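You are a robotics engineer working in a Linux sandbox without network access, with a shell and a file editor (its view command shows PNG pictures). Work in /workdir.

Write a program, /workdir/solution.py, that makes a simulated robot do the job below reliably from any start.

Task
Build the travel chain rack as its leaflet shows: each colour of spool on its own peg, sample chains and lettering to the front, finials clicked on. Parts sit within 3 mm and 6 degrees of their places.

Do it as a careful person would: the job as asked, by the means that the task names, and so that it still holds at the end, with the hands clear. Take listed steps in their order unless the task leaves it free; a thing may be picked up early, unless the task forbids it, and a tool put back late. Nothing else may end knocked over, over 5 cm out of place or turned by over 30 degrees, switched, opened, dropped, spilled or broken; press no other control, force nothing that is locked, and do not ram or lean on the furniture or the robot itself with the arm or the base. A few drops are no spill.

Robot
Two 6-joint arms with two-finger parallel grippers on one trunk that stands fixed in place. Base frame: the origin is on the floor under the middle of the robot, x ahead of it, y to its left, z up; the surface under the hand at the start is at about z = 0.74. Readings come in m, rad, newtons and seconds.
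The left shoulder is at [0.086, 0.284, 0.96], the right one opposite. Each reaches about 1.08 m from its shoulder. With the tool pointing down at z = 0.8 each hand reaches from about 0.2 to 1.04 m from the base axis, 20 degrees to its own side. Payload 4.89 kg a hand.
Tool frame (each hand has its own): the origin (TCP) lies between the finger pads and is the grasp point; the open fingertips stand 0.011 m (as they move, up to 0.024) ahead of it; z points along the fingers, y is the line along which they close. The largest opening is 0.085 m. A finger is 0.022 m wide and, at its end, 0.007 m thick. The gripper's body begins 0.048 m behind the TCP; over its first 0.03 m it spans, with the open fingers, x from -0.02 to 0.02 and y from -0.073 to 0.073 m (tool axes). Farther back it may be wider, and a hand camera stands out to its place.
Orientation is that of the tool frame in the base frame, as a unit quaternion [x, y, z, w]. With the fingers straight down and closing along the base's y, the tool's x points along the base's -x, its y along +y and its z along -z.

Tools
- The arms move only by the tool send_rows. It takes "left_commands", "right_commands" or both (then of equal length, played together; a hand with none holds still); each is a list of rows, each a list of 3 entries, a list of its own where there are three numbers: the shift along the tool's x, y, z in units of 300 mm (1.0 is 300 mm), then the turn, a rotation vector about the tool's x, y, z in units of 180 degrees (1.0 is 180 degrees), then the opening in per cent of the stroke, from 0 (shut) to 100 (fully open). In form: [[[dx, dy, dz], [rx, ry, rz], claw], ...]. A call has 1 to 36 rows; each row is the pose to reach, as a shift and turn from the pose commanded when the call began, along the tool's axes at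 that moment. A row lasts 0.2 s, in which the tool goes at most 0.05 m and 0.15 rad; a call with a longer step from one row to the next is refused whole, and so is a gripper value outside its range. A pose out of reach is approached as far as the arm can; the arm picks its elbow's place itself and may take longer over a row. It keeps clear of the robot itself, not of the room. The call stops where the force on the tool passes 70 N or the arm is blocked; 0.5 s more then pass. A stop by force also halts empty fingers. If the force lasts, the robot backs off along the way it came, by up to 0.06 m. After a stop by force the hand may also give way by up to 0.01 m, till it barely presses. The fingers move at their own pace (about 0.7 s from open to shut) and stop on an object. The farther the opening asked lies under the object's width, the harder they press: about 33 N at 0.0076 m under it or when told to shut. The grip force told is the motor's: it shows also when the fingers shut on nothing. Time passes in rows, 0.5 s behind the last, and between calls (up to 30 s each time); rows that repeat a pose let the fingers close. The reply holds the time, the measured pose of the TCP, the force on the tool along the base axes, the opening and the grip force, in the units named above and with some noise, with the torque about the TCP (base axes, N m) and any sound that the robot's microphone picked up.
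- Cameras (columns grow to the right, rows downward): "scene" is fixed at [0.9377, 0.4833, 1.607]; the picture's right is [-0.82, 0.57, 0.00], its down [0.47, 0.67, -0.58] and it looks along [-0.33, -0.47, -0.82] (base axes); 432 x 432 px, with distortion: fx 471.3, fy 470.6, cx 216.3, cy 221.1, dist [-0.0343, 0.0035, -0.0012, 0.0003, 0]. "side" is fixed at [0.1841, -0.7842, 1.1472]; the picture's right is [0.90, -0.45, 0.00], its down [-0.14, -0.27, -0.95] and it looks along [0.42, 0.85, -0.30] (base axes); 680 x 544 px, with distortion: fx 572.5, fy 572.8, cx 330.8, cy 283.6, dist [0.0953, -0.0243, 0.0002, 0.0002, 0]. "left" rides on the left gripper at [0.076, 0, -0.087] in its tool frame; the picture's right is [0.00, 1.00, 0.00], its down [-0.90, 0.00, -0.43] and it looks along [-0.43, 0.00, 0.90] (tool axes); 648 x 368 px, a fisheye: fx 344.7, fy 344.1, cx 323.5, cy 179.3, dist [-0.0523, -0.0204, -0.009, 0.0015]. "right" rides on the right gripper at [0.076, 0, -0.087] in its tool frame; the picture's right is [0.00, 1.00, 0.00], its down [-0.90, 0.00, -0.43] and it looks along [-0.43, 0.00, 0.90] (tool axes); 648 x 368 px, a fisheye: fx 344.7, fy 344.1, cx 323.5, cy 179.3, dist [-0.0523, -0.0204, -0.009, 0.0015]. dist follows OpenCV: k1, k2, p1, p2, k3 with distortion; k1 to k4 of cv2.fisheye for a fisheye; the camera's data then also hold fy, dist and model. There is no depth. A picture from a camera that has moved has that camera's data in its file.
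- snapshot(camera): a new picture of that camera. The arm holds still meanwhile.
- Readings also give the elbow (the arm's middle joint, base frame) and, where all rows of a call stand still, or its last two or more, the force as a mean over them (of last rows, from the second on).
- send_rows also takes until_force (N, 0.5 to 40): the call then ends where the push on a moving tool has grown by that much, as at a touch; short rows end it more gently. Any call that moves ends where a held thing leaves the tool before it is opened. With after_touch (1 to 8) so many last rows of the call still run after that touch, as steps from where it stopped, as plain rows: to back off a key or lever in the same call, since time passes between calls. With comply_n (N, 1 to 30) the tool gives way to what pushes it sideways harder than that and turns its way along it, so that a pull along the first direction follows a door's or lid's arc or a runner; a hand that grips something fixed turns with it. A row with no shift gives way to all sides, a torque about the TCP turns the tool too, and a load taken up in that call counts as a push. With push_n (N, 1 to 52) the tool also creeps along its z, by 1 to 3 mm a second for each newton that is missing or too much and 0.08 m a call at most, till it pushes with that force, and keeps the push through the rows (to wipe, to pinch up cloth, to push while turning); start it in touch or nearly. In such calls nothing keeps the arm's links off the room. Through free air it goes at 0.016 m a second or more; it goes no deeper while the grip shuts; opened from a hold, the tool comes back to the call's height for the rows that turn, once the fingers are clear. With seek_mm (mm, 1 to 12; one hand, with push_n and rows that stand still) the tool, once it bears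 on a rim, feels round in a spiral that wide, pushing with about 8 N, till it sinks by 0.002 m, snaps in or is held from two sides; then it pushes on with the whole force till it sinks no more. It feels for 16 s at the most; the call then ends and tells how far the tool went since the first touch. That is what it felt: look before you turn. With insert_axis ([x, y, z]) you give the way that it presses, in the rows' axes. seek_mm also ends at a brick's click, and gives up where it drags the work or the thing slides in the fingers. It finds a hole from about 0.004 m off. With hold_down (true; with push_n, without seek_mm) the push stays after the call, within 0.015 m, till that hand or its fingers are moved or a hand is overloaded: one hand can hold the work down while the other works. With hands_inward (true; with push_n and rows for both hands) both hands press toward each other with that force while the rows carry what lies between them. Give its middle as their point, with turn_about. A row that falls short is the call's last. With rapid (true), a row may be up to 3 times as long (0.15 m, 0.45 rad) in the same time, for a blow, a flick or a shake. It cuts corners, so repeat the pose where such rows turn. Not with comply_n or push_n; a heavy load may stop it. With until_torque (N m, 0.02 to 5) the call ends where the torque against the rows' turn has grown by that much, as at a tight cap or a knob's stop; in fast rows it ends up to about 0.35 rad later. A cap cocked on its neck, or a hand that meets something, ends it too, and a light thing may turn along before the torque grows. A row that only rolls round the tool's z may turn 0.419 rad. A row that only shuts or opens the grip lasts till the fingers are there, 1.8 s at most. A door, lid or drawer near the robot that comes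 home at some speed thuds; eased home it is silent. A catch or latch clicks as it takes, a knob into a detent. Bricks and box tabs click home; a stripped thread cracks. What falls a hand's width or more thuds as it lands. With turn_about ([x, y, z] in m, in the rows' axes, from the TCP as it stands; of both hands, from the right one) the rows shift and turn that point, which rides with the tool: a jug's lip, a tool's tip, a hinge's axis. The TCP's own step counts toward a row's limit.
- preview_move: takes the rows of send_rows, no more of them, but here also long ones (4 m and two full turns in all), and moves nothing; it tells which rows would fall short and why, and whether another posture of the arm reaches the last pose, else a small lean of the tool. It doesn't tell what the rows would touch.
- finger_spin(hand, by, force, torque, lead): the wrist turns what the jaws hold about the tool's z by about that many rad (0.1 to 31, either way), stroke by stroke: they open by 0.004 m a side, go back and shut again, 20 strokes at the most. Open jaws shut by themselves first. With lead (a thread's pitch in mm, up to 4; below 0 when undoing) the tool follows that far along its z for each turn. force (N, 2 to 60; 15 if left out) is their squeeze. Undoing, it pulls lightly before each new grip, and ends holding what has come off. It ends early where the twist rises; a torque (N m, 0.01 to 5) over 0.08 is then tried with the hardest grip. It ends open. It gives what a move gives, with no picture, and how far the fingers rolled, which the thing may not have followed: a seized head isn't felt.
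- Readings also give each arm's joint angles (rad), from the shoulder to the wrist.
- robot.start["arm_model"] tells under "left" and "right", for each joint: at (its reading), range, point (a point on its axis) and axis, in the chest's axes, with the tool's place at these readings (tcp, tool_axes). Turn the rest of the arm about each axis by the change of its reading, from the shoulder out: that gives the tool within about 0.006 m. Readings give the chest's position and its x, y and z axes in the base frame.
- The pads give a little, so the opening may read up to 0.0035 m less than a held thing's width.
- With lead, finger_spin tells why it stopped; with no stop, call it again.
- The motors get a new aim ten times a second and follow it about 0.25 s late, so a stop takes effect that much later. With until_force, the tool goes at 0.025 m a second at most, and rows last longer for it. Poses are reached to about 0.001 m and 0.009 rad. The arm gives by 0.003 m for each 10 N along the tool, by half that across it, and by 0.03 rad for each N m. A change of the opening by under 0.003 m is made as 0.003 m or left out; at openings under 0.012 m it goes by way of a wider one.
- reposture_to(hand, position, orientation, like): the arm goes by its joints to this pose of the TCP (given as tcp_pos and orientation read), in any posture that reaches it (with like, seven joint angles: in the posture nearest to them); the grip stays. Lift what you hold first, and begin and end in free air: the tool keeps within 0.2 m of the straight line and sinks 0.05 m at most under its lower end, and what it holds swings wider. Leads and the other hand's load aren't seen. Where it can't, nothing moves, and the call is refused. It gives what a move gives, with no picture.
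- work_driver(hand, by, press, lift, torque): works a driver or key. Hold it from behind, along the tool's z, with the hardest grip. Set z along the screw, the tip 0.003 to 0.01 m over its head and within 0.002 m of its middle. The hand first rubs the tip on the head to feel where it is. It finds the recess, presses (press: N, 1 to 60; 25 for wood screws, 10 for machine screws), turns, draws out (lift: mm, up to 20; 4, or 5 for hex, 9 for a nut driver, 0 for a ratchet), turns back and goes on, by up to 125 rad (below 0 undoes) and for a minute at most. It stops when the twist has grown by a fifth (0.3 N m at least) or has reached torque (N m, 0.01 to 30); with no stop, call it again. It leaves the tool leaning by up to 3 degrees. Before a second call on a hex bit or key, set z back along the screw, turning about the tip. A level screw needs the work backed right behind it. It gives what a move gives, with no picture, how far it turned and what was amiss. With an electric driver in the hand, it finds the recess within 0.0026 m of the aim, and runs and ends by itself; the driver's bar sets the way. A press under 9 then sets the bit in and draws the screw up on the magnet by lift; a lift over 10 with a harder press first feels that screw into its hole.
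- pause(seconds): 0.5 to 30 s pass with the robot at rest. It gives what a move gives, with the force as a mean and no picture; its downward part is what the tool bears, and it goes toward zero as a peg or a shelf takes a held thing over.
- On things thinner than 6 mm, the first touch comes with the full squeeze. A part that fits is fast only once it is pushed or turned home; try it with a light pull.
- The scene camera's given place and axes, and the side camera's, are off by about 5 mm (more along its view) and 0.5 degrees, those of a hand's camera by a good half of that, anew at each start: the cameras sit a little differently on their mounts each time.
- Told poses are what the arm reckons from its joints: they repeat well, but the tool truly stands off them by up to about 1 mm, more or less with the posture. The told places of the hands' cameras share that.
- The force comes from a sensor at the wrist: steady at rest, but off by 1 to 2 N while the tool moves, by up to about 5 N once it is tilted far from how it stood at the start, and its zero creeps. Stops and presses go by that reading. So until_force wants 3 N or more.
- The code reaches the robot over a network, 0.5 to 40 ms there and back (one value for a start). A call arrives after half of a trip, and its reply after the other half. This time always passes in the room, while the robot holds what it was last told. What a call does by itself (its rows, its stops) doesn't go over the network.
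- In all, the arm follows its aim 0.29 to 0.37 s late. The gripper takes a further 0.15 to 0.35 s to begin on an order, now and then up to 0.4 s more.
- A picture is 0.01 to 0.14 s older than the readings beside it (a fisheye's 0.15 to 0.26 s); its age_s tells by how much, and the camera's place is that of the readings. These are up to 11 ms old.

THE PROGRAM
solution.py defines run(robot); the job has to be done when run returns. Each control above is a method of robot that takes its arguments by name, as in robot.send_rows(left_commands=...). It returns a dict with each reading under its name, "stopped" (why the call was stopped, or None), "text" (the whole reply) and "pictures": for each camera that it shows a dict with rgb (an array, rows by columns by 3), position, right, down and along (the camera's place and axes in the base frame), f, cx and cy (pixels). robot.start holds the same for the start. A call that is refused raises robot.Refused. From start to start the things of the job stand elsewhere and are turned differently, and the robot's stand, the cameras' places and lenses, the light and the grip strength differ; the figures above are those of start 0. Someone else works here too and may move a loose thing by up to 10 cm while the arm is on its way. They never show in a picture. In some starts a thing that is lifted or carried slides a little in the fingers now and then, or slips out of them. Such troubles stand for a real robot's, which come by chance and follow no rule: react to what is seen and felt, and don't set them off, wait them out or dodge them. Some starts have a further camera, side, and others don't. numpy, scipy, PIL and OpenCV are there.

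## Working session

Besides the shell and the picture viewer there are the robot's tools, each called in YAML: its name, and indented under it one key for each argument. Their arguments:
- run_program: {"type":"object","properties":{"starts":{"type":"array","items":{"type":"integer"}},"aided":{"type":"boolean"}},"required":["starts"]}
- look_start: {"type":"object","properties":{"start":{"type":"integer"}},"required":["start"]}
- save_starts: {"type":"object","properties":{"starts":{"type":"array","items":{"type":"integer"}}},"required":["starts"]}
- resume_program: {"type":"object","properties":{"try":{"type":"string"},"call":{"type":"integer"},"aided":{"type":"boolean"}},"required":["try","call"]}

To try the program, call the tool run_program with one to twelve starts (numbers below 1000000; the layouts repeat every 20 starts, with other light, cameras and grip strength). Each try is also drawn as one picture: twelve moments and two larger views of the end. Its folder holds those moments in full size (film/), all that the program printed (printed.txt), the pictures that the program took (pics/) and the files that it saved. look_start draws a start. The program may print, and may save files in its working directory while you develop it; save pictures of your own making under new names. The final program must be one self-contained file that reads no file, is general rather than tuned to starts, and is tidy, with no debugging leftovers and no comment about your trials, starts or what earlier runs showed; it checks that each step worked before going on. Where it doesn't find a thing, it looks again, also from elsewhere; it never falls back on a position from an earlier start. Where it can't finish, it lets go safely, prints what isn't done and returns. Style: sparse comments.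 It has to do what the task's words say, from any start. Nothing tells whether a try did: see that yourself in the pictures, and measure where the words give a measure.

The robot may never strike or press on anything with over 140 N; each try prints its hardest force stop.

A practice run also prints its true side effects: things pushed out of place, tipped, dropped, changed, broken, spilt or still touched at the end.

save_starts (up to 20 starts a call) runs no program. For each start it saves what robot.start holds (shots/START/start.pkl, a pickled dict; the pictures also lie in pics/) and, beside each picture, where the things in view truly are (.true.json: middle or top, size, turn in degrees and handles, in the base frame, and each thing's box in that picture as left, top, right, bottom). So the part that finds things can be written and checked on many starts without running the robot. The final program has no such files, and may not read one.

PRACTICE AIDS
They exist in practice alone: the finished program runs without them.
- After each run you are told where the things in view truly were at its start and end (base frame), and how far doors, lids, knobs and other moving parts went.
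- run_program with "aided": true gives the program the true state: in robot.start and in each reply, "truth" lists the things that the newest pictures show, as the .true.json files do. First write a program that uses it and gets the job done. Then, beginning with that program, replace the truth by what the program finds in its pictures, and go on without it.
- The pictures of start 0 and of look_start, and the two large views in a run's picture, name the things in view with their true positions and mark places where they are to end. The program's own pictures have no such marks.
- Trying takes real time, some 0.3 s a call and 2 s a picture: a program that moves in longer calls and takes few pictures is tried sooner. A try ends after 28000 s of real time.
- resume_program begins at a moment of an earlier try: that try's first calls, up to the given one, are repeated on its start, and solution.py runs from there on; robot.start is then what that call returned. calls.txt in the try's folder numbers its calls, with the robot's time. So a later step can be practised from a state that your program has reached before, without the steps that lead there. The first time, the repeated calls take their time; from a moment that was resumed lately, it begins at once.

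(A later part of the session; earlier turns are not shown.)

run_program:
  starts: [20,21,23,25,27,30,32,38]
  aided: true

```text
start 20: the program ran to its end; ended at 150 s after 70 calls; force stops 0; side effects: none; picture: runs/010_start20/film.png
truly, at the start (base frame, m): travel rack base middle [0.679, 0.048, 0.75], turned -89.0 degrees; stepped plywood cheek middle [0.738, 0.274, 0.849], turned -91.0 degrees; stepped plywood cheek middle [0.737, 0.214, 0.849], turned -91.0 degrees; peg shelf middle [0.56, -0.231, 0.758], turned -81.0 degrees; velvet sample bar middle [0.697, -0.224, 0.766], turned -88.0 degrees; peg shelf middle [0.639, -0.212, 0.758], turned -88.0 degrees; velvet sample bar middle [0.801, -0.198, 0.766], turned -103.0 degrees; red painted spool middle [0.564, 0.073, 0.762], turned 104.0 degrees; blue painted spool middle [0.456, 0.239, 0.762], turned -38.0 degrees; yellow painted spool middle [0.505, -0.01, 0.762], turned 97.0 degrees; green painted spool middle [0.446, 0.183, 0.762], turned 64.0 degrees; black painted spool middle [0.499, 0.091, 0.762], turned 109.0 degrees; pink painted spool middle [0.563, -0.051, 0.762], turned 78.0 degrees; white painted spool middle [0.446, 0.29, 0.762], turned 106.0 degrees; purple painted spool middle [0.525, 0.154, 0.762], turned 102.0 degrees; grooved top rail middle [0.418, -0.009, 0.747], turned -103.0 degrees
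truly, at the end (base frame, m): travel rack base middle [0.68, 0.048, 0.75], turned -89.0 degrees; stepped plywood cheek middle [0.682, -0.042, 0.851], turned -89.0 degrees; stepped plywood cheek middle [0.678, 0.138, 0.851], turned -89.0 degrees; peg shelf middle [0.649, 0.047, 0.819], turned -89.0 degrees; velvet sample bar middle [0.697, -0.224, 0.766], turned -88.0 degrees; peg shelf middle [0.639, -0.212, 0.758], turned -88.0 degrees; velvet sample bar middle [0.801, -0.198, 0.766], turned -103.0 degrees; red painted spool middle [0.564, 0.073, 0.762], turned 104.0 degrees; blue painted spool middle [0.456, 0.239, 0.762], turned -38.0 degrees; yellow painted spool middle [0.505, -0.01, 0.762], turned 97.0 degrees; green painted spool middle [0.446, 0.183, 0.762], turned 64.0 degrees; black painted spool middle [0.499, 0.091, 0.762], turned 109.0 degrees; pink painted spool middle [0.563, -0.051, 0.762], turned 78.0 degrees; white painted spool middle [0.446, 0.29, 0.762], turned 106.0 degrees; purple painted spool middle [0.525, 0.154, 0.762], turned 102.0 degrees; grooved top rail middle [0.418, -0.009, 0.747], turned -103.0 degrees
shelf: there is no way to take and place it
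shelf: there is no way to take and place it
shelf: there is no way to take and place it

start 21: the program ran to its end; ended at 239 s after 118 calls; force stops 0; side effects: none; picture: runs/010_start21/film.png
truly, at the start (base frame, m): travel rack base middle [0.693, -0.04, 0.75], turned 1.0 degrees; stepped plywood cheek middle [0.702, 0.21, 0.849], turned -90.0 degrees; stepped plywood cheek middle [0.702, 0.15, 0.849], turned -90.0 degrees; peg shelf middle [0.402, -0.181, 0.758], turned 92.0 degrees; velvet sample bar middle [0.753, -0.277, 0.766], turned -99.0 degrees; peg shelf middle [0.607, -0.284, 0.758], turned -97.0 degrees; velvet sample bar middle [0.816, -0.289, 0.766], turned -87.0 degrees; red painted spool middle [0.542, -0.016, 0.762], turned 89.0 degrees; blue painted spool middle [0.488, 0.093, 0.762], turned 113.0 degrees; yellow painted spool middle [0.512, -0.164, 0.762], turned 127.0 degrees; green painted spool middle [0.433, 0.042, 0.762], turned 82.0 degrees; black painted spool middle [0.483, 0.019, 0.762], turned -116.0 degrees; pink painted spool middle [0.507, -0.109, 0.762], turned -40.0 degrees; white painted spool middle [0.482, 0.293, 0.762], turned -14.0 degrees; purple painted spool middle [0.484, -0.035, 0.762], turned 108.0 degrees; grooved top rail middle [0.672, -0.292, 0.747], turned -88.0 degrees
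truly, at the end (base frame, m): travel rack base middle [0.693, -0.04, 0.75], turned 1.0 degrees; stepped plywood cheek middle [0.603, -0.041, 0.851], turned 1.0 degrees; stepped plywood cheek middle [0.783, -0.039, 0.851], turned 1.0 degrees; peg shelf middle [0.694, -0.071, 0.819], turned 1.0 degrees; velvet sample bar middle [0.753, -0.277, 0.766], turned -99.0 degrees; peg shelf middle [0.692, -0.005, 0.864], turned -179.0 degrees; velvet sample bar middle [0.816, -0.289, 0.766], turned -87.0 degrees; red painted spool middle [0.542, -0.016, 0.762], turned 89.0 degrees; blue painted spool middle [0.488, 0.093, 0.762], turned 113.0 degrees; yellow painted spool middle [0.512, -0.164, 0.762], turned 127.0 degrees; green painted spool middle [0.433, 0.042, 0.762], turned 82.0 degrees; black painted spool middle [0.632, -0.006, 0.878], turned -160.0 degrees; pink painted spool middle [0.672, -0.005, 0.878], turned -69.0 degrees; white painted spool middle [0.483, 0.291, 0.762], turned -25.0 degrees; purple painted spool middle [0.484, -0.035, 0.762], turned 108.0 degrees; grooved top rail middle [0.672, -0.292, 0.747], turned -88.0 degrees
spool: the arm was stopped: stopped in row 5 (right hand): the held thing left the tool; the commanded pose is now the measured one

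start 23: the program ran to its end; ended at 489 s after 234 calls; force stops 0; side effects: none; picture: runs/010_start23/film.png
truly, at the start (base frame, m): travel rack base middle [0.723, -0.004, 0.75], turned 18.0 degrees; stepped plywood cheek middle [0.771, 0.248, 0.849], turned -88.0 degrees; stepped plywood cheek middle [0.774, 0.188, 0.849], turned -88.0 degrees; peg shelf middle [0.4, -0.138, 0.758], turned -89.0 degrees; velvet sample bar middle [0.741, -0.326, 0.766], turned 84.0 degrees; peg shelf middle [0.492, -0.297, 0.758], turned 89.0 degrees; velvet sample bar middle [0.875, -0.32, 0.766], turned 59.0 degrees; red painted spool middle [0.545, 0.025, 0.762], turned 84.0 degrees; blue painted spool middle [0.486, 0.214, 0.762], turned 106.0 degrees; yellow painted spool middle [0.608, -0.158, 0.762], turned -114.0 degrees; green painted spool middle [0.564, 0.212, 0.762], turned -44.0 degrees; black painted spool middle [0.623, 0.213, 0.762], turned 91.0 degrees; pink painted spool middle [0.511, -0.046, 0.762], turned 98.0 degrees; white painted spool middle [0.417, 0.236, 0.762], turned 111.0 degrees; purple painted spool middle [0.582, 0.141, 0.762], turned 98.0 degrees; grooved top rail middle [0.623, -0.335, 0.747], turned 50.0 degrees
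truly, at the end (base frame, m): travel rack base middle [0.723, -0.004, 0.75], turned 18.0 degrees; stepped plywood cheek middle [0.808, 0.024, 0.851], turned 18.0 degrees; stepped plywood cheek middle [0.637, -0.032, 0.851], turned 18.0 degrees; peg shelf middle [0.711, 0.029, 0.864], turned 18.0 degrees; velvet sample bar middle [0.742, -0.062, 0.799], turned 18.0 degrees; peg shelf middle [0.732, -0.034, 0.819], turned -162.0 degrees; velvet sample bar middle [0.721, -0.001, 0.844], turned 18.0 degrees; red painted spool middle [0.675, -0.052, 0.833], turned 57.0 degrees; blue painted spool middle [0.712, -0.04, 0.833], turned 85.0 degrees; yellow painted spool middle [0.751, -0.027, 0.833], turned -126.0 degrees; green painted spool middle [0.789, -0.015, 0.833], turned -48.0 degrees; black painted spool middle [0.654, 0.011, 0.878], turned 64.0 degrees; pink painted spool middle [0.692, 0.023, 0.878], turned 116.0 degrees; white painted spool middle [0.73, 0.035, 0.878], turned 113.0 degrees; purple painted spool middle [0.768, 0.048, 0.878], turned 146.0 degrees; grooved top rail middle [0.634, -0.286, 0.747], turned 48.0 degrees
rail: the arm was stopped: stopped in row 5 (right hand): the held thing left the tool; the commanded pose is now the measured one

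start 25: the program ran to its end; ended at 612 s after 309 calls; force stops 0; side effects: none; picture: runs/010_start25/film.png
truly, at the start (base frame, m): travel rack base middle [0.731, 0.01, 0.75], turned -78.0 degrees; stepped plywood cheek middle [0.772, 0.262, 0.849], turned -89.0 degrees; stepped plywood cheek middle [0.773, 0.202, 0.849], turned -89.0 degrees; peg shelf middle [0.414, -0.129, 0.758], turned 90.0 degrees; velvet sample bar middle [0.755, -0.25, 0.766], turned 95.0 degrees; peg shelf middle [0.594, -0.262, 0.758], turned -81.0 degrees; velvet sample bar middle [0.832, -0.24, 0.766], turned -94.0 degrees; red painted spool middle [0.519, 0.04, 0.762], turned -52.0 degrees; blue painted spool middle [0.466, 0.215, 0.762], turned 69.0 degrees; yellow painted spool middle [0.575, 0.027, 0.762], turned 84.0 degrees; green painted spool middle [0.592, 0.26, 0.762], turned 59.0 degrees; black painted spool middle [0.478, 0.109, 0.762], turned 119.0 degrees; pink painted spool middle [0.547, -0.1, 0.762], turned -161.0 degrees; white painted spool middle [0.538, 0.289, 0.762], turned 94.0 degrees; purple painted spool middle [0.533, 0.143, 0.762], turned -36.0 degrees; grooved top rail middle [0.666, -0.312, 0.747], turned 93.0 degrees
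truly, at the end (base frame, m): travel rack base middle [0.731, 0.01, 0.75], turned -78.0 degrees; stepped plywood cheek middle [0.712, 0.098, 0.851], turned -78.0 degrees; stepped plywood cheek middle [0.749, -0.078, 0.851], turned -78.0 degrees; peg shelf middle [0.765, 0.017, 0.864], turned 102.0 degrees; velvet sample bar middle [0.735, 0.011, 0.844], turned -78.0 degrees; peg shelf middle [0.7, 0.003, 0.819], turned -78.0 degrees; velvet sample bar middle [0.671, -0.003, 0.799], turned -78.0 degrees; red painted spool middle [0.688, 0.062, 0.833], turned -10.0 degrees; blue painted spool middle [0.695, 0.022, 0.833], turned 126.0 degrees; yellow painted spool middle [0.704, -0.016, 0.833], turned 80.0 degrees; green painted spool middle [0.712, -0.056, 0.833], turned 117.0 degrees; black painted spool middle [0.752, 0.076, 0.878], turned 176.0 degrees; pink painted spool middle [0.76, 0.037, 0.878], turned -178.0 degrees; white painted spool middle [0.77, -0.002, 0.878], turned 47.0 degrees; purple painted spool middle [0.778, -0.041, 0.878], turned -69.0 degrees; grooved top rail middle [0.795, 0.024, 0.938], turned 102.0 degrees
bar: the arm was stopped: None
finial: the fingers met something above the finial
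finial: the fingers met something above the finial
finial: the fingers met something above the finial

start 27: the program ran to its end; ended at 593 s after 293 calls; force stops 0; side effects: none; picture: runs/010_start27/film.png
truly, at the start (base frame, m): travel rack base middle [0.709, 0.03, 0.75], turned -91.0 degrees; stepped plywood cheek middle [0.695, 0.257, 0.849], turned -84.0 degrees; stepped plywood cheek middle [0.701, 0.198, 0.849], turned -84.0 degrees; peg shelf middle [0.406, 0.066, 0.758], turned -81.0 degrees; velvet sample bar middle [0.71, -0.283, 0.766], turned -91.0 degrees; peg shelf middle [0.583, -0.291, 0.758], turned -87.0 degrees; velvet sample bar middle [0.778, -0.26, 0.766], turned 94.0 degrees; red painted spool middle [0.587, 0.008, 0.762], turned 126.0 degrees; blue painted spool middle [0.469, 0.252, 0.762], turned 69.0 degrees; yellow painted spool middle [0.467, -0.144, 0.762], turned -31.0 degrees; green painted spool middle [0.536, 0.197, 0.762], turned 159.0 degrees; black painted spool middle [0.553, 0.096, 0.762], turned 63.0 degrees; pink painted spool middle [0.528, -0.117, 0.762], turned -56.0 degrees; white painted spool middle [0.491, 0.318, 0.762], turned 88.0 degrees; purple painted spool middle [0.479, 0.039, 0.762], turned 120.0 degrees; grooved top rail middle [0.656, -0.269, 0.747], turned -87.0 degrees
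truly, at the end (base frame, m): travel rack base middle [0.709, 0.03, 0.75], turned -91.0 degrees; stepped plywood cheek middle [0.711, 0.12, 0.851], turned -91.0 degrees; stepped plywood cheek middle [0.708, -0.059, 0.851], turned -91.0 degrees; peg shelf middle [0.679, 0.031, 0.819], turned -91.0 degrees; velvet sample bar middle [0.714, 0.03, 0.844], turned -91.0 degrees; peg shelf middle [0.745, 0.03, 0.864], turned -91.0 degrees; velvet sample bar middle [0.648, 0.032, 0.799], turned -91.0 degrees; red painted spool middle [0.681, 0.091, 0.833], turned 158.0 degrees; blue painted spool middle [0.679, 0.051, 0.833], turned 22.0 degrees; yellow painted spool middle [0.678, 0.011, 0.833], turned -32.0 degrees; green painted spool middle [0.678, -0.029, 0.833], turned -142.0 degrees; black painted spool middle [0.746, 0.09, 0.878], turned 106.0 degrees; pink painted spool middle [0.745, 0.05, 0.878], turned -73.0 degrees; white painted spool middle [0.744, 0.01, 0.878], turned 27.0 degrees; purple painted spool middle [0.743, -0.03, 0.878], turned 98.0 degrees; grooved top rail middle [0.776, 0.03, 0.938], turned -91.0 degrees

start 30: the program ran to its end; ended at 596 s after 291 calls; force stops 0; side effects: none; picture: runs/010_start30/film.png
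truly, at the start (base frame, m): travel rack base middle [0.637, 0.105, 0.75], turned -82.0 degrees; stepped plywood cheek middle [0.689, 0.345, 0.849], turned -83.0 degrees; stepped plywood cheek middle [0.697, 0.285, 0.849], turned -83.0 degrees; peg shelf middle [0.381, -0.14, 0.758], turned 132.0 degrees; velvet sample bar middle [0.673, -0.2, 0.766], turned -91.0 degrees; peg shelf middle [0.566, -0.192, 0.758], turned -85.0 degrees; velvet sample bar middle [0.776, -0.11, 0.766], turned 88.0 degrees; red painted spool middle [0.48, 0.117, 0.762], turned 102.0 degrees; blue painted spool middle [0.403, 0.313, 0.762], turned 97.0 degrees; yellow painted spool middle [0.442, 0.016, 0.762], turned 70.0 degrees; green painted spool middle [0.418, 0.242, 0.762], turned 105.0 degrees; black painted spool middle [0.518, 0.296, 0.762], turned 100.0 degrees; pink painted spool middle [0.501, 0.003, 0.762], turned 62.0 degrees; white painted spool middle [0.456, 0.331, 0.762], turned -59.0 degrees; purple painted spool middle [0.453, 0.188, 0.762], turned -145.0 degrees; grooved top rail middle [0.626, -0.15, 0.747], turned -88.0 degrees
truly, at the end (base frame, m): travel rack base middle [0.637, 0.105, 0.75], turned -82.0 degrees; stepped plywood cheek middle [0.65, 0.016, 0.851], turned -81.0 degrees; stepped plywood cheek middle [0.624, 0.194, 0.851], turned -82.0 degrees; peg shelf middle [0.607, 0.101, 0.819], turned 99.0 degrees; velvet sample bar middle [0.641, 0.106, 0.844], turned -81.0 degrees; peg shelf middle [0.672, 0.11, 0.864], turned -81.0 degrees; velvet sample bar middle [0.576, 0.096, 0.799], turned -81.0 degrees; red painted spool middle [0.598, 0.16, 0.833], turned 122.0 degrees; blue painted spool middle [0.604, 0.121, 0.833], turned 61.0 degrees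; yellow painted spool middle [0.61, 0.081, 0.833], turned 139.0 degrees; green painted spool middle [0.616, 0.04, 0.833], turned 168.0 degrees; black painted spool middle [0.663, 0.17, 0.878], turned 140.0 degrees; pink painted spool middle [0.669, 0.13, 0.878], turned 41.0 degrees; white painted spool middle [0.675, 0.09, 0.878], turned -111.0 degrees; purple painted spool middle [0.681, 0.051, 0.878], turned -180.0 degrees; grooved top rail middle [0.702, 0.115, 0.938], turned -82.0 degrees

start 32: the program ran to its end; ended at 562 s after 267 calls; force stops 0; side effects: none; picture: runs/010_start32/film.png
truly, at the start (base frame, m): travel rack base middle [0.711, 0.1, 0.75], turned 171.0 degrees; stepped plywood cheek middle [0.758, 0.335, 0.849], turned -85.0 degrees; stepped plywood cheek middle [0.763, 0.276, 0.849], turned -85.0 degrees; peg shelf middle [0.622, -0.185, 0.758], turned -91.0 degrees; velvet sample bar middle [0.757, -0.174, 0.766], turned -101.0 degrees; peg shelf middle [0.488, -0.168, 0.758], turned -135.0 degrees; velvet sample bar middle [0.814, -0.17, 0.766], turned -89.0 degrees; red painted spool middle [0.518, 0.133, 0.762], turned 99.0 degrees; blue painted spool middle [0.604, 0.261, 0.762], turned 57.0 degrees; yellow painted spool middle [0.531, 0.025, 0.762], turned 85.0 degrees; green painted spool middle [0.442, 0.23, 0.762], turned 111.0 degrees; black painted spool middle [0.537, 0.239, 0.762], turned 66.0 degrees; pink painted spool middle [0.538, 0.071, 0.762], turned 173.0 degrees; white painted spool middle [0.465, 0.317, 0.762], turned 93.0 degrees; purple painted spool middle [0.555, 0.187, 0.762], turned 59.0 degrees; grooved top rail middle [0.678, -0.164, 0.747], turned -94.0 degrees
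truly, at the end (base frame, m): travel rack base middle [0.711, 0.1, 0.75], turned 171.0 degrees; stepped plywood cheek middle [0.622, 0.114, 0.851], turned 171.0 degrees; stepped plywood cheek middle [0.8, 0.085, 0.851], turned 171.0 degrees; peg shelf middle [0.705, 0.065, 0.864], turned -9.0 degrees; velvet sample bar middle [0.71, 0.096, 0.844], turned 171.0 degrees; peg shelf middle [0.716, 0.13, 0.819], turned 171.0 degrees; velvet sample bar middle [0.72, 0.16, 0.799], turned 171.0 degrees; red painted spool middle [0.776, 0.121, 0.833], turned 14.0 degrees; blue painted spool middle [0.736, 0.126, 0.833], turned 108.0 degrees; yellow painted spool middle [0.697, 0.133, 0.833], turned 44.0 degrees; green painted spool middle [0.657, 0.14, 0.833], turned 71.0 degrees; black painted spool middle [0.764, 0.056, 0.878], turned 56.0 degrees; pink painted spool middle [0.724, 0.062, 0.878], turned 119.0 degrees; white painted spool middle [0.685, 0.069, 0.878], turned 42.0 degrees; purple painted spool middle [0.645, 0.075, 0.878], turned 72.0 degrees; grooved top rail middle [0.7, 0.035, 0.938], turned 171.0 degrees
spool: the white spool had been moved
finial: the fingers met something above the finial
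finial: the fingers met something above the finial
finial: the fingers met something above the finial

start 38: the program ran to its end; ended at 155 s after 77 calls; force stops 0; side effects: rack cheek1 is still touched; picture: runs/010_start38/film.png
truly, at the start (base frame, m): travel rack base middle [0.695, 0.011, 0.75], turned -94.0 degrees; stepped plywood cheek middle [0.744, 0.236, 0.849], turned -97.0 degrees; stepped plywood cheek middle [0.736, 0.176, 0.849], turned -97.0 degrees; peg shelf middle [0.579, -0.255, 0.758], turned -92.0 degrees; velvet sample bar middle [0.751, -0.276, 0.766], turned -104.0 degrees; peg shelf middle [0.48, -0.27, 0.758], turned 74.0 degrees; velvet sample bar middle [0.817, -0.185, 0.766], turned -93.0 degrees; red painted spool middle [0.541, 0.04, 0.762], turned 88.0 degrees; blue painted spool middle [0.471, 0.261, 0.762], turned 80.0 degrees; yellow painted spool middle [0.491, -0.074, 0.762], turned 40.0 degrees; green painted spool middle [0.455, 0.088, 0.762], turned -158.0 degrees; black painted spool middle [0.576, 0.158, 0.762], turned 97.0 degrees; pink painted spool middle [0.553, -0.026, 0.762], turned 31.0 degrees; white painted spool middle [0.645, 0.363, 0.762], turned 101.0 degrees; purple painted spool middle [0.534, 0.091, 0.762], turned 95.0 degrees; grooved top rail middle [0.682, -0.278, 0.747], turned -89.0 degrees
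truly, at the end (base frame, m): travel rack base middle [0.695, 0.011, 0.75], turned -94.0 degrees; stepped plywood cheek middle [0.744, 0.236, 0.849], turned -97.0 degrees; stepped plywood cheek middle [0.685, -0.079, 0.867], turned -94.0 degrees; peg shelf middle [0.579, -0.255, 0.758], turned -92.0 degrees; velvet sample bar middle [0.751, -0.276, 0.766], turned -104.0 degrees; peg shelf middle [0.48, -0.27, 0.758], turned 74.0 degrees; velvet sample bar middle [0.817, -0.185, 0.766], turned -93.0 degrees; red painted spool middle [0.541, 0.04, 0.762], turned 88.0 degrees; blue painted spool middle [0.471, 0.261, 0.762], turned 80.0 degrees; yellow painted spool middle [0.491, -0.074, 0.762], turned 40.0 degrees; green painted spool middle [0.455, 0.088, 0.762], turned -158.0 degrees; black painted spool middle [0.576, 0.158, 0.762], turned 97.0 degrees; pink painted spool middle [0.553, -0.026, 0.762], turned 31.0 degrees; white painted spool middle [0.645, 0.363, 0.762], turned 101.0 degrees; purple painted spool middle [0.534, 0.091, 0.762], turned 95.0 degrees; grooved top rail middle [0.682, -0.278, 0.747], turned -89.0 degrees
cheek: the cheek does not go onto its seat
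```

```bash
cd /workdir && ls && wc -l src/*.py && cat build.sh && cat src/a_geom.py src/b_parts.py
```

```text
build.sh
dev
pics
runs
shots
solution.py
src
start0
v
  219 src/a_geom.py
  109 src/b_parts.py
  239 src/c_see.py
  177 src/d_find.py
  119 src/e_arm.py
  139 src/f_plan.py
  266 src/g_job.py
   34 src/y_debug.py
 1302 total
#!/bin/sh
cd /workdir
if [ "$1" = final ]; then cat src/[a-x]*.py | grep -v '#D$' > solution.py; else cat src/[a-y]*.py > solution.py; fi
python -c "import ast;ast.parse(open('solution.py').read())"; wc -l solution.py
"""Builds the travel chain rack. Lengths are in mm, poses are 4 x 4 matrices in the base frame."""
import itertools
from collections import namedtuple
from functools import cached_property, lru_cache

import cv2
import numpy as np
from scipy import fft, ndimage
from scipy.optimize import linear_sum_assignment
from scipy.spatial.transform import Rotation

TABLE = 740.0
UP = np.array([0.0, 0.0, 1.0])


class Trouble(Exception):
    pass


# ---------------------------------------------------------------- geometry

def frame(rotation=None, at=(0, 0, 0)):
    pose = np.eye(4)
    if rotation is not None:
        pose[:3, :3] = rotation
    pose[:3, 3] = at
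    return pose


def shift(x=0.0, y=0.0, z=0.0):
    return frame(at=(x, y, z))


def turn(axis, degrees):
    return frame(Rotation.from_euler(axis, degrees, degrees=True).as_matrix())


def twist(step):
    return frame(cv2.Rodrigues(np.array(step[3:], float))[0], step[:3])


def untwist(pose):
    return np.r_[pose[:3, 3], Rotation.from_matrix(pose[:3, :3]).as_rotvec()]


def inv(pose):
    return frame(pose[:3, :3].T, -pose[:3, :3].T @ pose[:3, 3])


def apply(pose, points):
    return np.asarray(points, float) @ pose[:3, :3].T + pose[:3, 3]


def norm(v):
    return np.linalg.norm(v, axis=-1)


def unit(v):
    return v / (norm(v)[..., None] + 1e-12)


def wrap(degrees):
    return (degrees + 180.0) % 360.0 - 180.0


def bearing(v):
    return np.degrees(np.arctan2(v[1], v[0]))


def tilt(pose):
    return np.degrees(np.arccos(np.clip(pose[2, 2], -1, 1)))


def apart(a, b):
    step = untwist(inv(a) @ b)
    return norm(step[:3]), np.degrees(norm(step[3:]))


def grid(*axes):
    return np.stack(np.meshgrid(*axes, indexing='ij'), -1).reshape(-1, len(axes))


def ring(count):
    angle = np.arange(count) * 2 * np.pi / count
    return np.stack([np.cos(angle), np.sin(angle), 0 * angle], -1)


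class Solid:
    """Boxes (x0, x1, y0, y1, z0, z1), upright rods (x, y, radius, z0, z1, domed) and bores (x, y, radius, z).

    Blunt boxes have chamfers in place of edges."""

    def __init__(self, boxes=(), rods=(), bores=(), blunt=()):
        self.boxes = np.sort(np.array([*boxes, *blunt], float).reshape(-1, 3, 2), axis=2)
        self.sharp = self.boxes[:len(boxes)]
        self.rods, self.bores = list(rods), list(bores)
        hulls = [(x - r, x + r, y - r, y + r, z0, z1) for x, y, r, z0, z1, _ in rods]
        self.hulls = np.concatenate([self.boxes, np.reshape(hulls, (-1, 3, 2))])
        self.low, self.high = self.hulls[..., 0].min(0), self.hulls[..., 1].max(0)
        self.middle, self.radius = (self.low + self.high) / 2, norm(self.high - self.low) / 2
        self.corners = grid(*zip(self.low, self.high))

    def distance(self, points):
        """Signed distance of the points from the solid."""
        best = np.full(points.shape[:-1], np.inf)
        for box in self.boxes:
            out = np.maximum(box[:, 0] - points, points - box[:, 1])
            best = np.minimum(best, norm(np.maximum(out, 0)) + np.minimum(out.max(-1), 0))
        for x, y, r, z0, z1, _ in self.rods:
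            side = norm(points[..., :2] - (x, y)) - r
            end = np.maximum(z0 - points[..., 2], points[..., 2] - z1)
            outside = np.hypot(np.maximum(side, 0), np.maximum(end, 0))
            best = np.minimum(best, outside + np.minimum(np.maximum(side, end), 0))
        return best

    def hides(self, points, eye, grow=0.0):
        ray = eye - points
        ray = np.where(np.abs(ray) < 1e-9, 1e-9, ray)

        def crosses(low, high):
            a, b = (low - grow - points) / ray, (high + grow - points) / ray
            return np.maximum(np.minimum(a, b).max(1), 0) < np.minimum(np.maximum(a, b).min(1), 1)

        hidden = np.zeros(len(points), bool)
        if not crosses(self.low, self.high).any():
            return hidden
        for box in self.boxes:
            hidden |= crosses(box[:, 0], box[:, 1])
        for x, y, r, z0, z1, domed in self.rods:
            off, flat = points[:, :2] - (x, y), (ray[:, :2] ** 2).sum(1)
            mid = -(off * ray[:, :2]).sum(1) / flat
            half = np.sqrt(np.maximum(mid ** 2 - ((off ** 2).sum(1) - (r + grow) ** 2) / flat, 0))
            top = z1 + grow if grow > 0 else z1 - r * domed
            a, b = (z0 - grow - points[:, 2]) / ray[:, 2], (top - points[:, 2]) / ray[:, 2]
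            enter = np.maximum(np.maximum(mid - half, np.minimum(a, b)), 0)
            hidden |= enter < np.minimum(np.minimum(mid + half, np.maximum(a, b)), 1)
        return hidden

    @cached_property
    def skin(self):
        """Points all over the surface."""
        points = [grid(*[np.linspace(a, b, int((b - a) / 5) + 2) for a, b in box]) for box in self.boxes]
        for x, y, r, z0, z1, _ in self.rods:
            points += [ring(int(r) + 4) * r + (x, y, z) for z in np.linspace(z0, z1, int((z1 - z0) / 5) + 2)]
            points += [ring(5) * r / 2 + (x, y, z) for z in (z0, z1)]
        points = np.concatenate(points)
        return points[self.distance(points) > -0.01]

    @cached_property
    def core(self):
        """A few points well inside."""
        points = grid(*[np.linspace(a + 2, b - 2, 9) for a, b in zip(self.low, self.high)])
        points = points[self.distance(points) < -1.9]
        return points[::len(points) // 70 + 1]

    def face_width(self, points, along, inward):
        steps = np.arange(0.25, 60, 0.5)
        walk = points[:, None] + steps[:, None] * along
        on = (self.distance(walk + 0.1 * inward) <= 0) & (self.distance(walk - 0.1 * inward) > 0)
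        return np.cumprod(on, 1).sum(1)[:, None] * 0.5 * along

    @cached_property
    def edges(self):
        """Rows of point, tangent, way out and the spans of the two faces that meet there."""
        rows, axes = [], np.eye(3)
        for box, k, i, j in itertools.product(self.sharp, range(3), (0, 1), (0, 1)):
            a, b = (k + 1) % 3, (k + 2) % 3
            count = int((box[k, 1] - box[k, 0]) ** 0.6) + 1
            points = np.zeros((count, 3))
            points[:, k] = np.linspace(*box[k], 2 * count + 3)[2:-1:2]
            points[:, a], points[:, b] = box[a, i], box[b, j]
            u, v = axes[a] * (1 - 2 * i), axes[b] * (1 - 2 * j)
            around = points[:, None] + 0.1 * np.array([u - v, v - u, -u - v])
            points = points[(self.distance(around) > 0).all(1)]
            if len(points):
                rows.append((points, axes[k], -u - v, self.face_width(points, u, v), self.face_width(points, v, u)))
        for x, y, r, z0, z1, domed in self.rods:
            out = ring(int(2 * r) + 6)
            for z, sign in ((z0, -1), (z1, 1))[:2 - domed]:
                if self.distance(np.array([x + r - 0.1, y, z + 0.1 * sign])) > 0:
                    rows.append((out * r + (x, y, z), np.cross(UP, out), out + sign * UP, -out * r, sign * (z0 - z1) * UP))
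        for x, y, r, z in self.bores:
            out = ring(14)
            sign = np.sign(z - self.middle[2])
            rows.append((out * r + (x, y, z), np.cross(UP, out), sign * UP, -out * 2 * r, -out * 2 * r))
        return np.concatenate([np.stack(np.broadcast_arrays(*row), 1) for row in rows])

    def outline(self, eye):
        """The edges and contours that show from the eye, as rows like those of edges."""
        rows = []
        for x, y, r, z0, z1, domed in self.rods:
            top = np.array([x, y, z1 - r * domed])
            flat = (eye - top) * (1, 1, 0)
            if norm(flat) > 2 * r and top[2] - z0 > 6:
                near = r / norm(flat)
                heights = np.linspace(z0 - top[2] + 2, -1, 6)[:, None] * UP
                for sign in (-1, 1):
                    out = unit(flat) * near + sign * np.sqrt(1 - near ** 2) * np.cross(UP, unit(flat))
                    rows.append((top + heights + r * out, UP, out, -out * 2 * r, -out * 2 * r))
            if domed:
                sight, near = unit(eye - top), r / norm(eye - top)
                side = unit(np.cross(sight, UP + 1e-6))
                out = ring(int(2 * r) + 8) @ np.array([side, np.cross(sight, side), sight])
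                out = out * np.sqrt(1 - near ** 2) + sight * near
                out = out[out[:, 2] > 0]
                rows.append((top + r * out, unit(np.cross(sight, out)), out, -out * 2 * r, -out * 2 * r))
        rows = np.concatenate([self.edges] + [np.stack(np.broadcast_arrays(*row), 1) for row in rows])
        return rows[~self.hides(rows[:, 0] + 0.02 * rows[:, 2], eye)]


def plate(half_x, half_y, z0, z1, x0, x1, gaps):
    """Boxes of a plate with slots from x0 to x1 at both its ends; gaps are their spans in y."""
    boxes = [(-x0, x0, -half_y, half_y, z0, z1)]
    for s in (-1, 1):
        boxes.append((s * x1, s * half_x, -half_y, half_y, z0, z1))
        boxes += [(s * x0, s * x1, a, b, z0, z1) for a, b in np.r_[-half_y, np.ravel(gaps), half_y].reshape(-1, 2)]
    return boxes


# ---------------------------------------------------------------- the kit and the hand
# In a part's frame x runs along the rack, y to its back and z up from the part's foot.

PEGS = (-60, -20, 20, 60)
SOLIDS = {
    'base': Solid([(-110, 110, -80, 80, 0, 7)] + plate(110, 80, 7, 21, 84.2, 95.8, [(-62.7, -37.3), (11.3, 60.7)])),
    'cheek': Solid([(-5, 5, y0, y1, 13, top) for y0, y1, top in (
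        (-76, -69.2, 53), (-69.2, -53.2, 39), (-53.2, -10.2, 53), (-10.2, -4, 98), (-4, 12.4, 84), (12.4, 56, 98),
        (56, 76, 183))], [(0, 66, 3, 183, 205.6, 1)],
        blunt=[(-5, 5, *span) for span in ((-62, -38, 0, 13), (12, 60, 0, 13), (-39, -23, 53, 66), (27, 43, 98, 111))]),
    'shelf': Solid(plate(110, 17, 0, 10, 84.1, 95.9, [(-8.8, 8.8)]), [(x, 0, 3, 10, 36.3, 1) for x in PEGS]),
    'bar': Solid([(-110, 110, -7, 7, 14, 52), (-83.5, 83.5, -7, 7, 0, 14),
                  (-110, -96.5, -7, 7, 0, 14), (96.5, 110, -7, 7, 0, 14)]),
    'rail': Solid([(-110, 110, -12, 12, 0, 5), (-110, -45.6, -12, 12, 5, 14), (45.6, 110, -12, 12, 5, 14),
                   (-45.6, 45.6, -12, -3.1, 5, 14), (-45.6, 45.6, 3.1, 12, 5, 14)],
                  bores=[(x, 0, 3.7, z) for x in (-90, 90) for z in (0, 14)]),
    'spool': Solid(rods=[(0, 0, 13.5, 0, 4.5, 0), (0, 0, 12.2, 4.5, 38.5, 0), (0, 0, 13.5, 38.5, 43, 0)],
                   bores=[(0, 0, 3.5, 0), (0, 0, 3.5, 43)]),
    'finial': Solid(rods=[(0, 0, 8, 0, 22, 1)]),
    'sign': Solid([(-45, 45, -2.5, 2.5, 0, 50)]),
    'stand': Solid([(-55, 55, -115, 80, 0, 19)]),
    'easel': Solid([(-210, 210, 0, 150, 0, 4)]),
    'leaflet': Solid([(-210, 210, 0, 3, 0, 297)]),
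}
RIDERS = {
    'stand': [('cheek', shift(-30, 0, 6)), ('cheek', shift(30, 0, 6)), ('sign', shift(0, -103.1, 10))],
    'easel': [('leaflet', shift(z=5) @ turn('x', -30))],
}
MOUNT = shift(76.3, 0, -86.8) @ turn('y', -25.5) @ turn('z', 90)


class Part:
    def __init__(self, kind, pose=None, solid=None, colour=None):
        self.kind, self.pose, self.solid, self.colour = kind, pose, solid or SOLIDS[kind], colour
        self.seat = self.merit = None
        self.front_known = kind not in ('base', 'bar', 'sign')

    @property
    def name(self):
        return f'{self.colour} {self.kind}' if self.colour else self.kind

    @property
    def middle(self):
        return apply(self.pose, self.solid.middle)

    @property
    def bounds(self):
        corners = apply(self.pose, self.solid.corners)
        return np.array([corners.min(0), corners.max(0)])

    def at(self, pose):
        return Part(self.kind, pose, self.solid, self.colour)

    def distance(self, points):
        return self.solid.distance(apply(inv(self.pose), points))


def tip_reach(width):
    """How far the fingertips stand ahead of the TCP at this opening."""
    return np.sqrt(57.5 ** 2 - (width / 2 - 5.7) ** 2) - 33.15


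class Pads:
    """The silhouette of the finger pads, in the tool's frame."""
    HALF, CORNER = 11.0, 5.2

    def __init__(self, width):
        self.width = width

    def outline(self, eye):
        tip, half, r = tip_reach(self.width), self.HALF, self.CORNER
        x, y, z = np.eye(3)
        rows = []
        for s in (-1, 1):
            face = s * (self.width / 2 + 0.2)
            corner = np.array([half - r, face, tip - r])
            out = unit(np.cross(eye - corner, y))
            rows += [(np.linspace((-half, face, tip - 32), (-half, face, tip - r), 14), z, -x, 9 * x, 9 * x),
                     (np.linspace((r - half, face, tip), (half - r, face, tip), 10), x, z, -9 * z, -9 * z),
                     (corner + r * out + s * np.linspace(1, 6, 10)[:, None] * y, y, out, -9 * out, -9 * out)]
        return np.concatenate([np.stack(np.broadcast_arrays(*row), 1) for row in rows])


@lru_cache(64)
def fingers(width):
    tip, half = tip_reach(width), width / 2
    boxes = [(-15, 15, -42, 42, -104, -48)]
    for s in (-1, 1):
        boxes += [(-11, 11, s * half, s * (half + 7), tip - 38, tip),
                  (-7, 7, s * half, s * (half + 13), tip - 38, tip - 6),
                  (-14, 14, s * half, s * (half + 16), tip - 44, tip - 37)]
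        for a, b in ((0, 0.2), (0.2, 0.45), (0.45, 0.7), (0.7, 1)):
            outer = (half + 32) * (1 - b) + 74 * b
            inner = min(half, half * (1 - b) + 7 * b)
            deep = 15 if a == 0 else 20
            boxes.append((-deep, deep, s * inner, s * outer, tip - 42 - 50 * b - 12 * (b == 1), tip - 42 - 50 * a))
    return Solid(boxes)


@lru_cache(64)
def hand_points(width):
    """Points all over the fingers, the gripper's body and its camera."""
    boxes = [(-57, -30, -18, 18, -122, -83), (58, 100, -15, 15, -118, -82), (30, 80, -9, 9, -150, -100)]
    points = Solid([*fingers(width).boxes.reshape(-1, 6), *boxes], [(0, 0, 39, -200, -102, 0)]).skin
    cells = np.where(points[:, 2:] > -45, points / 2.5, points / 7).round()
    order = np.argsort(-norm(points[:, :2]) - points[:, 2])
    return points[order][np.unique(cells[order], axis=0, return_index=True)[1]]
```

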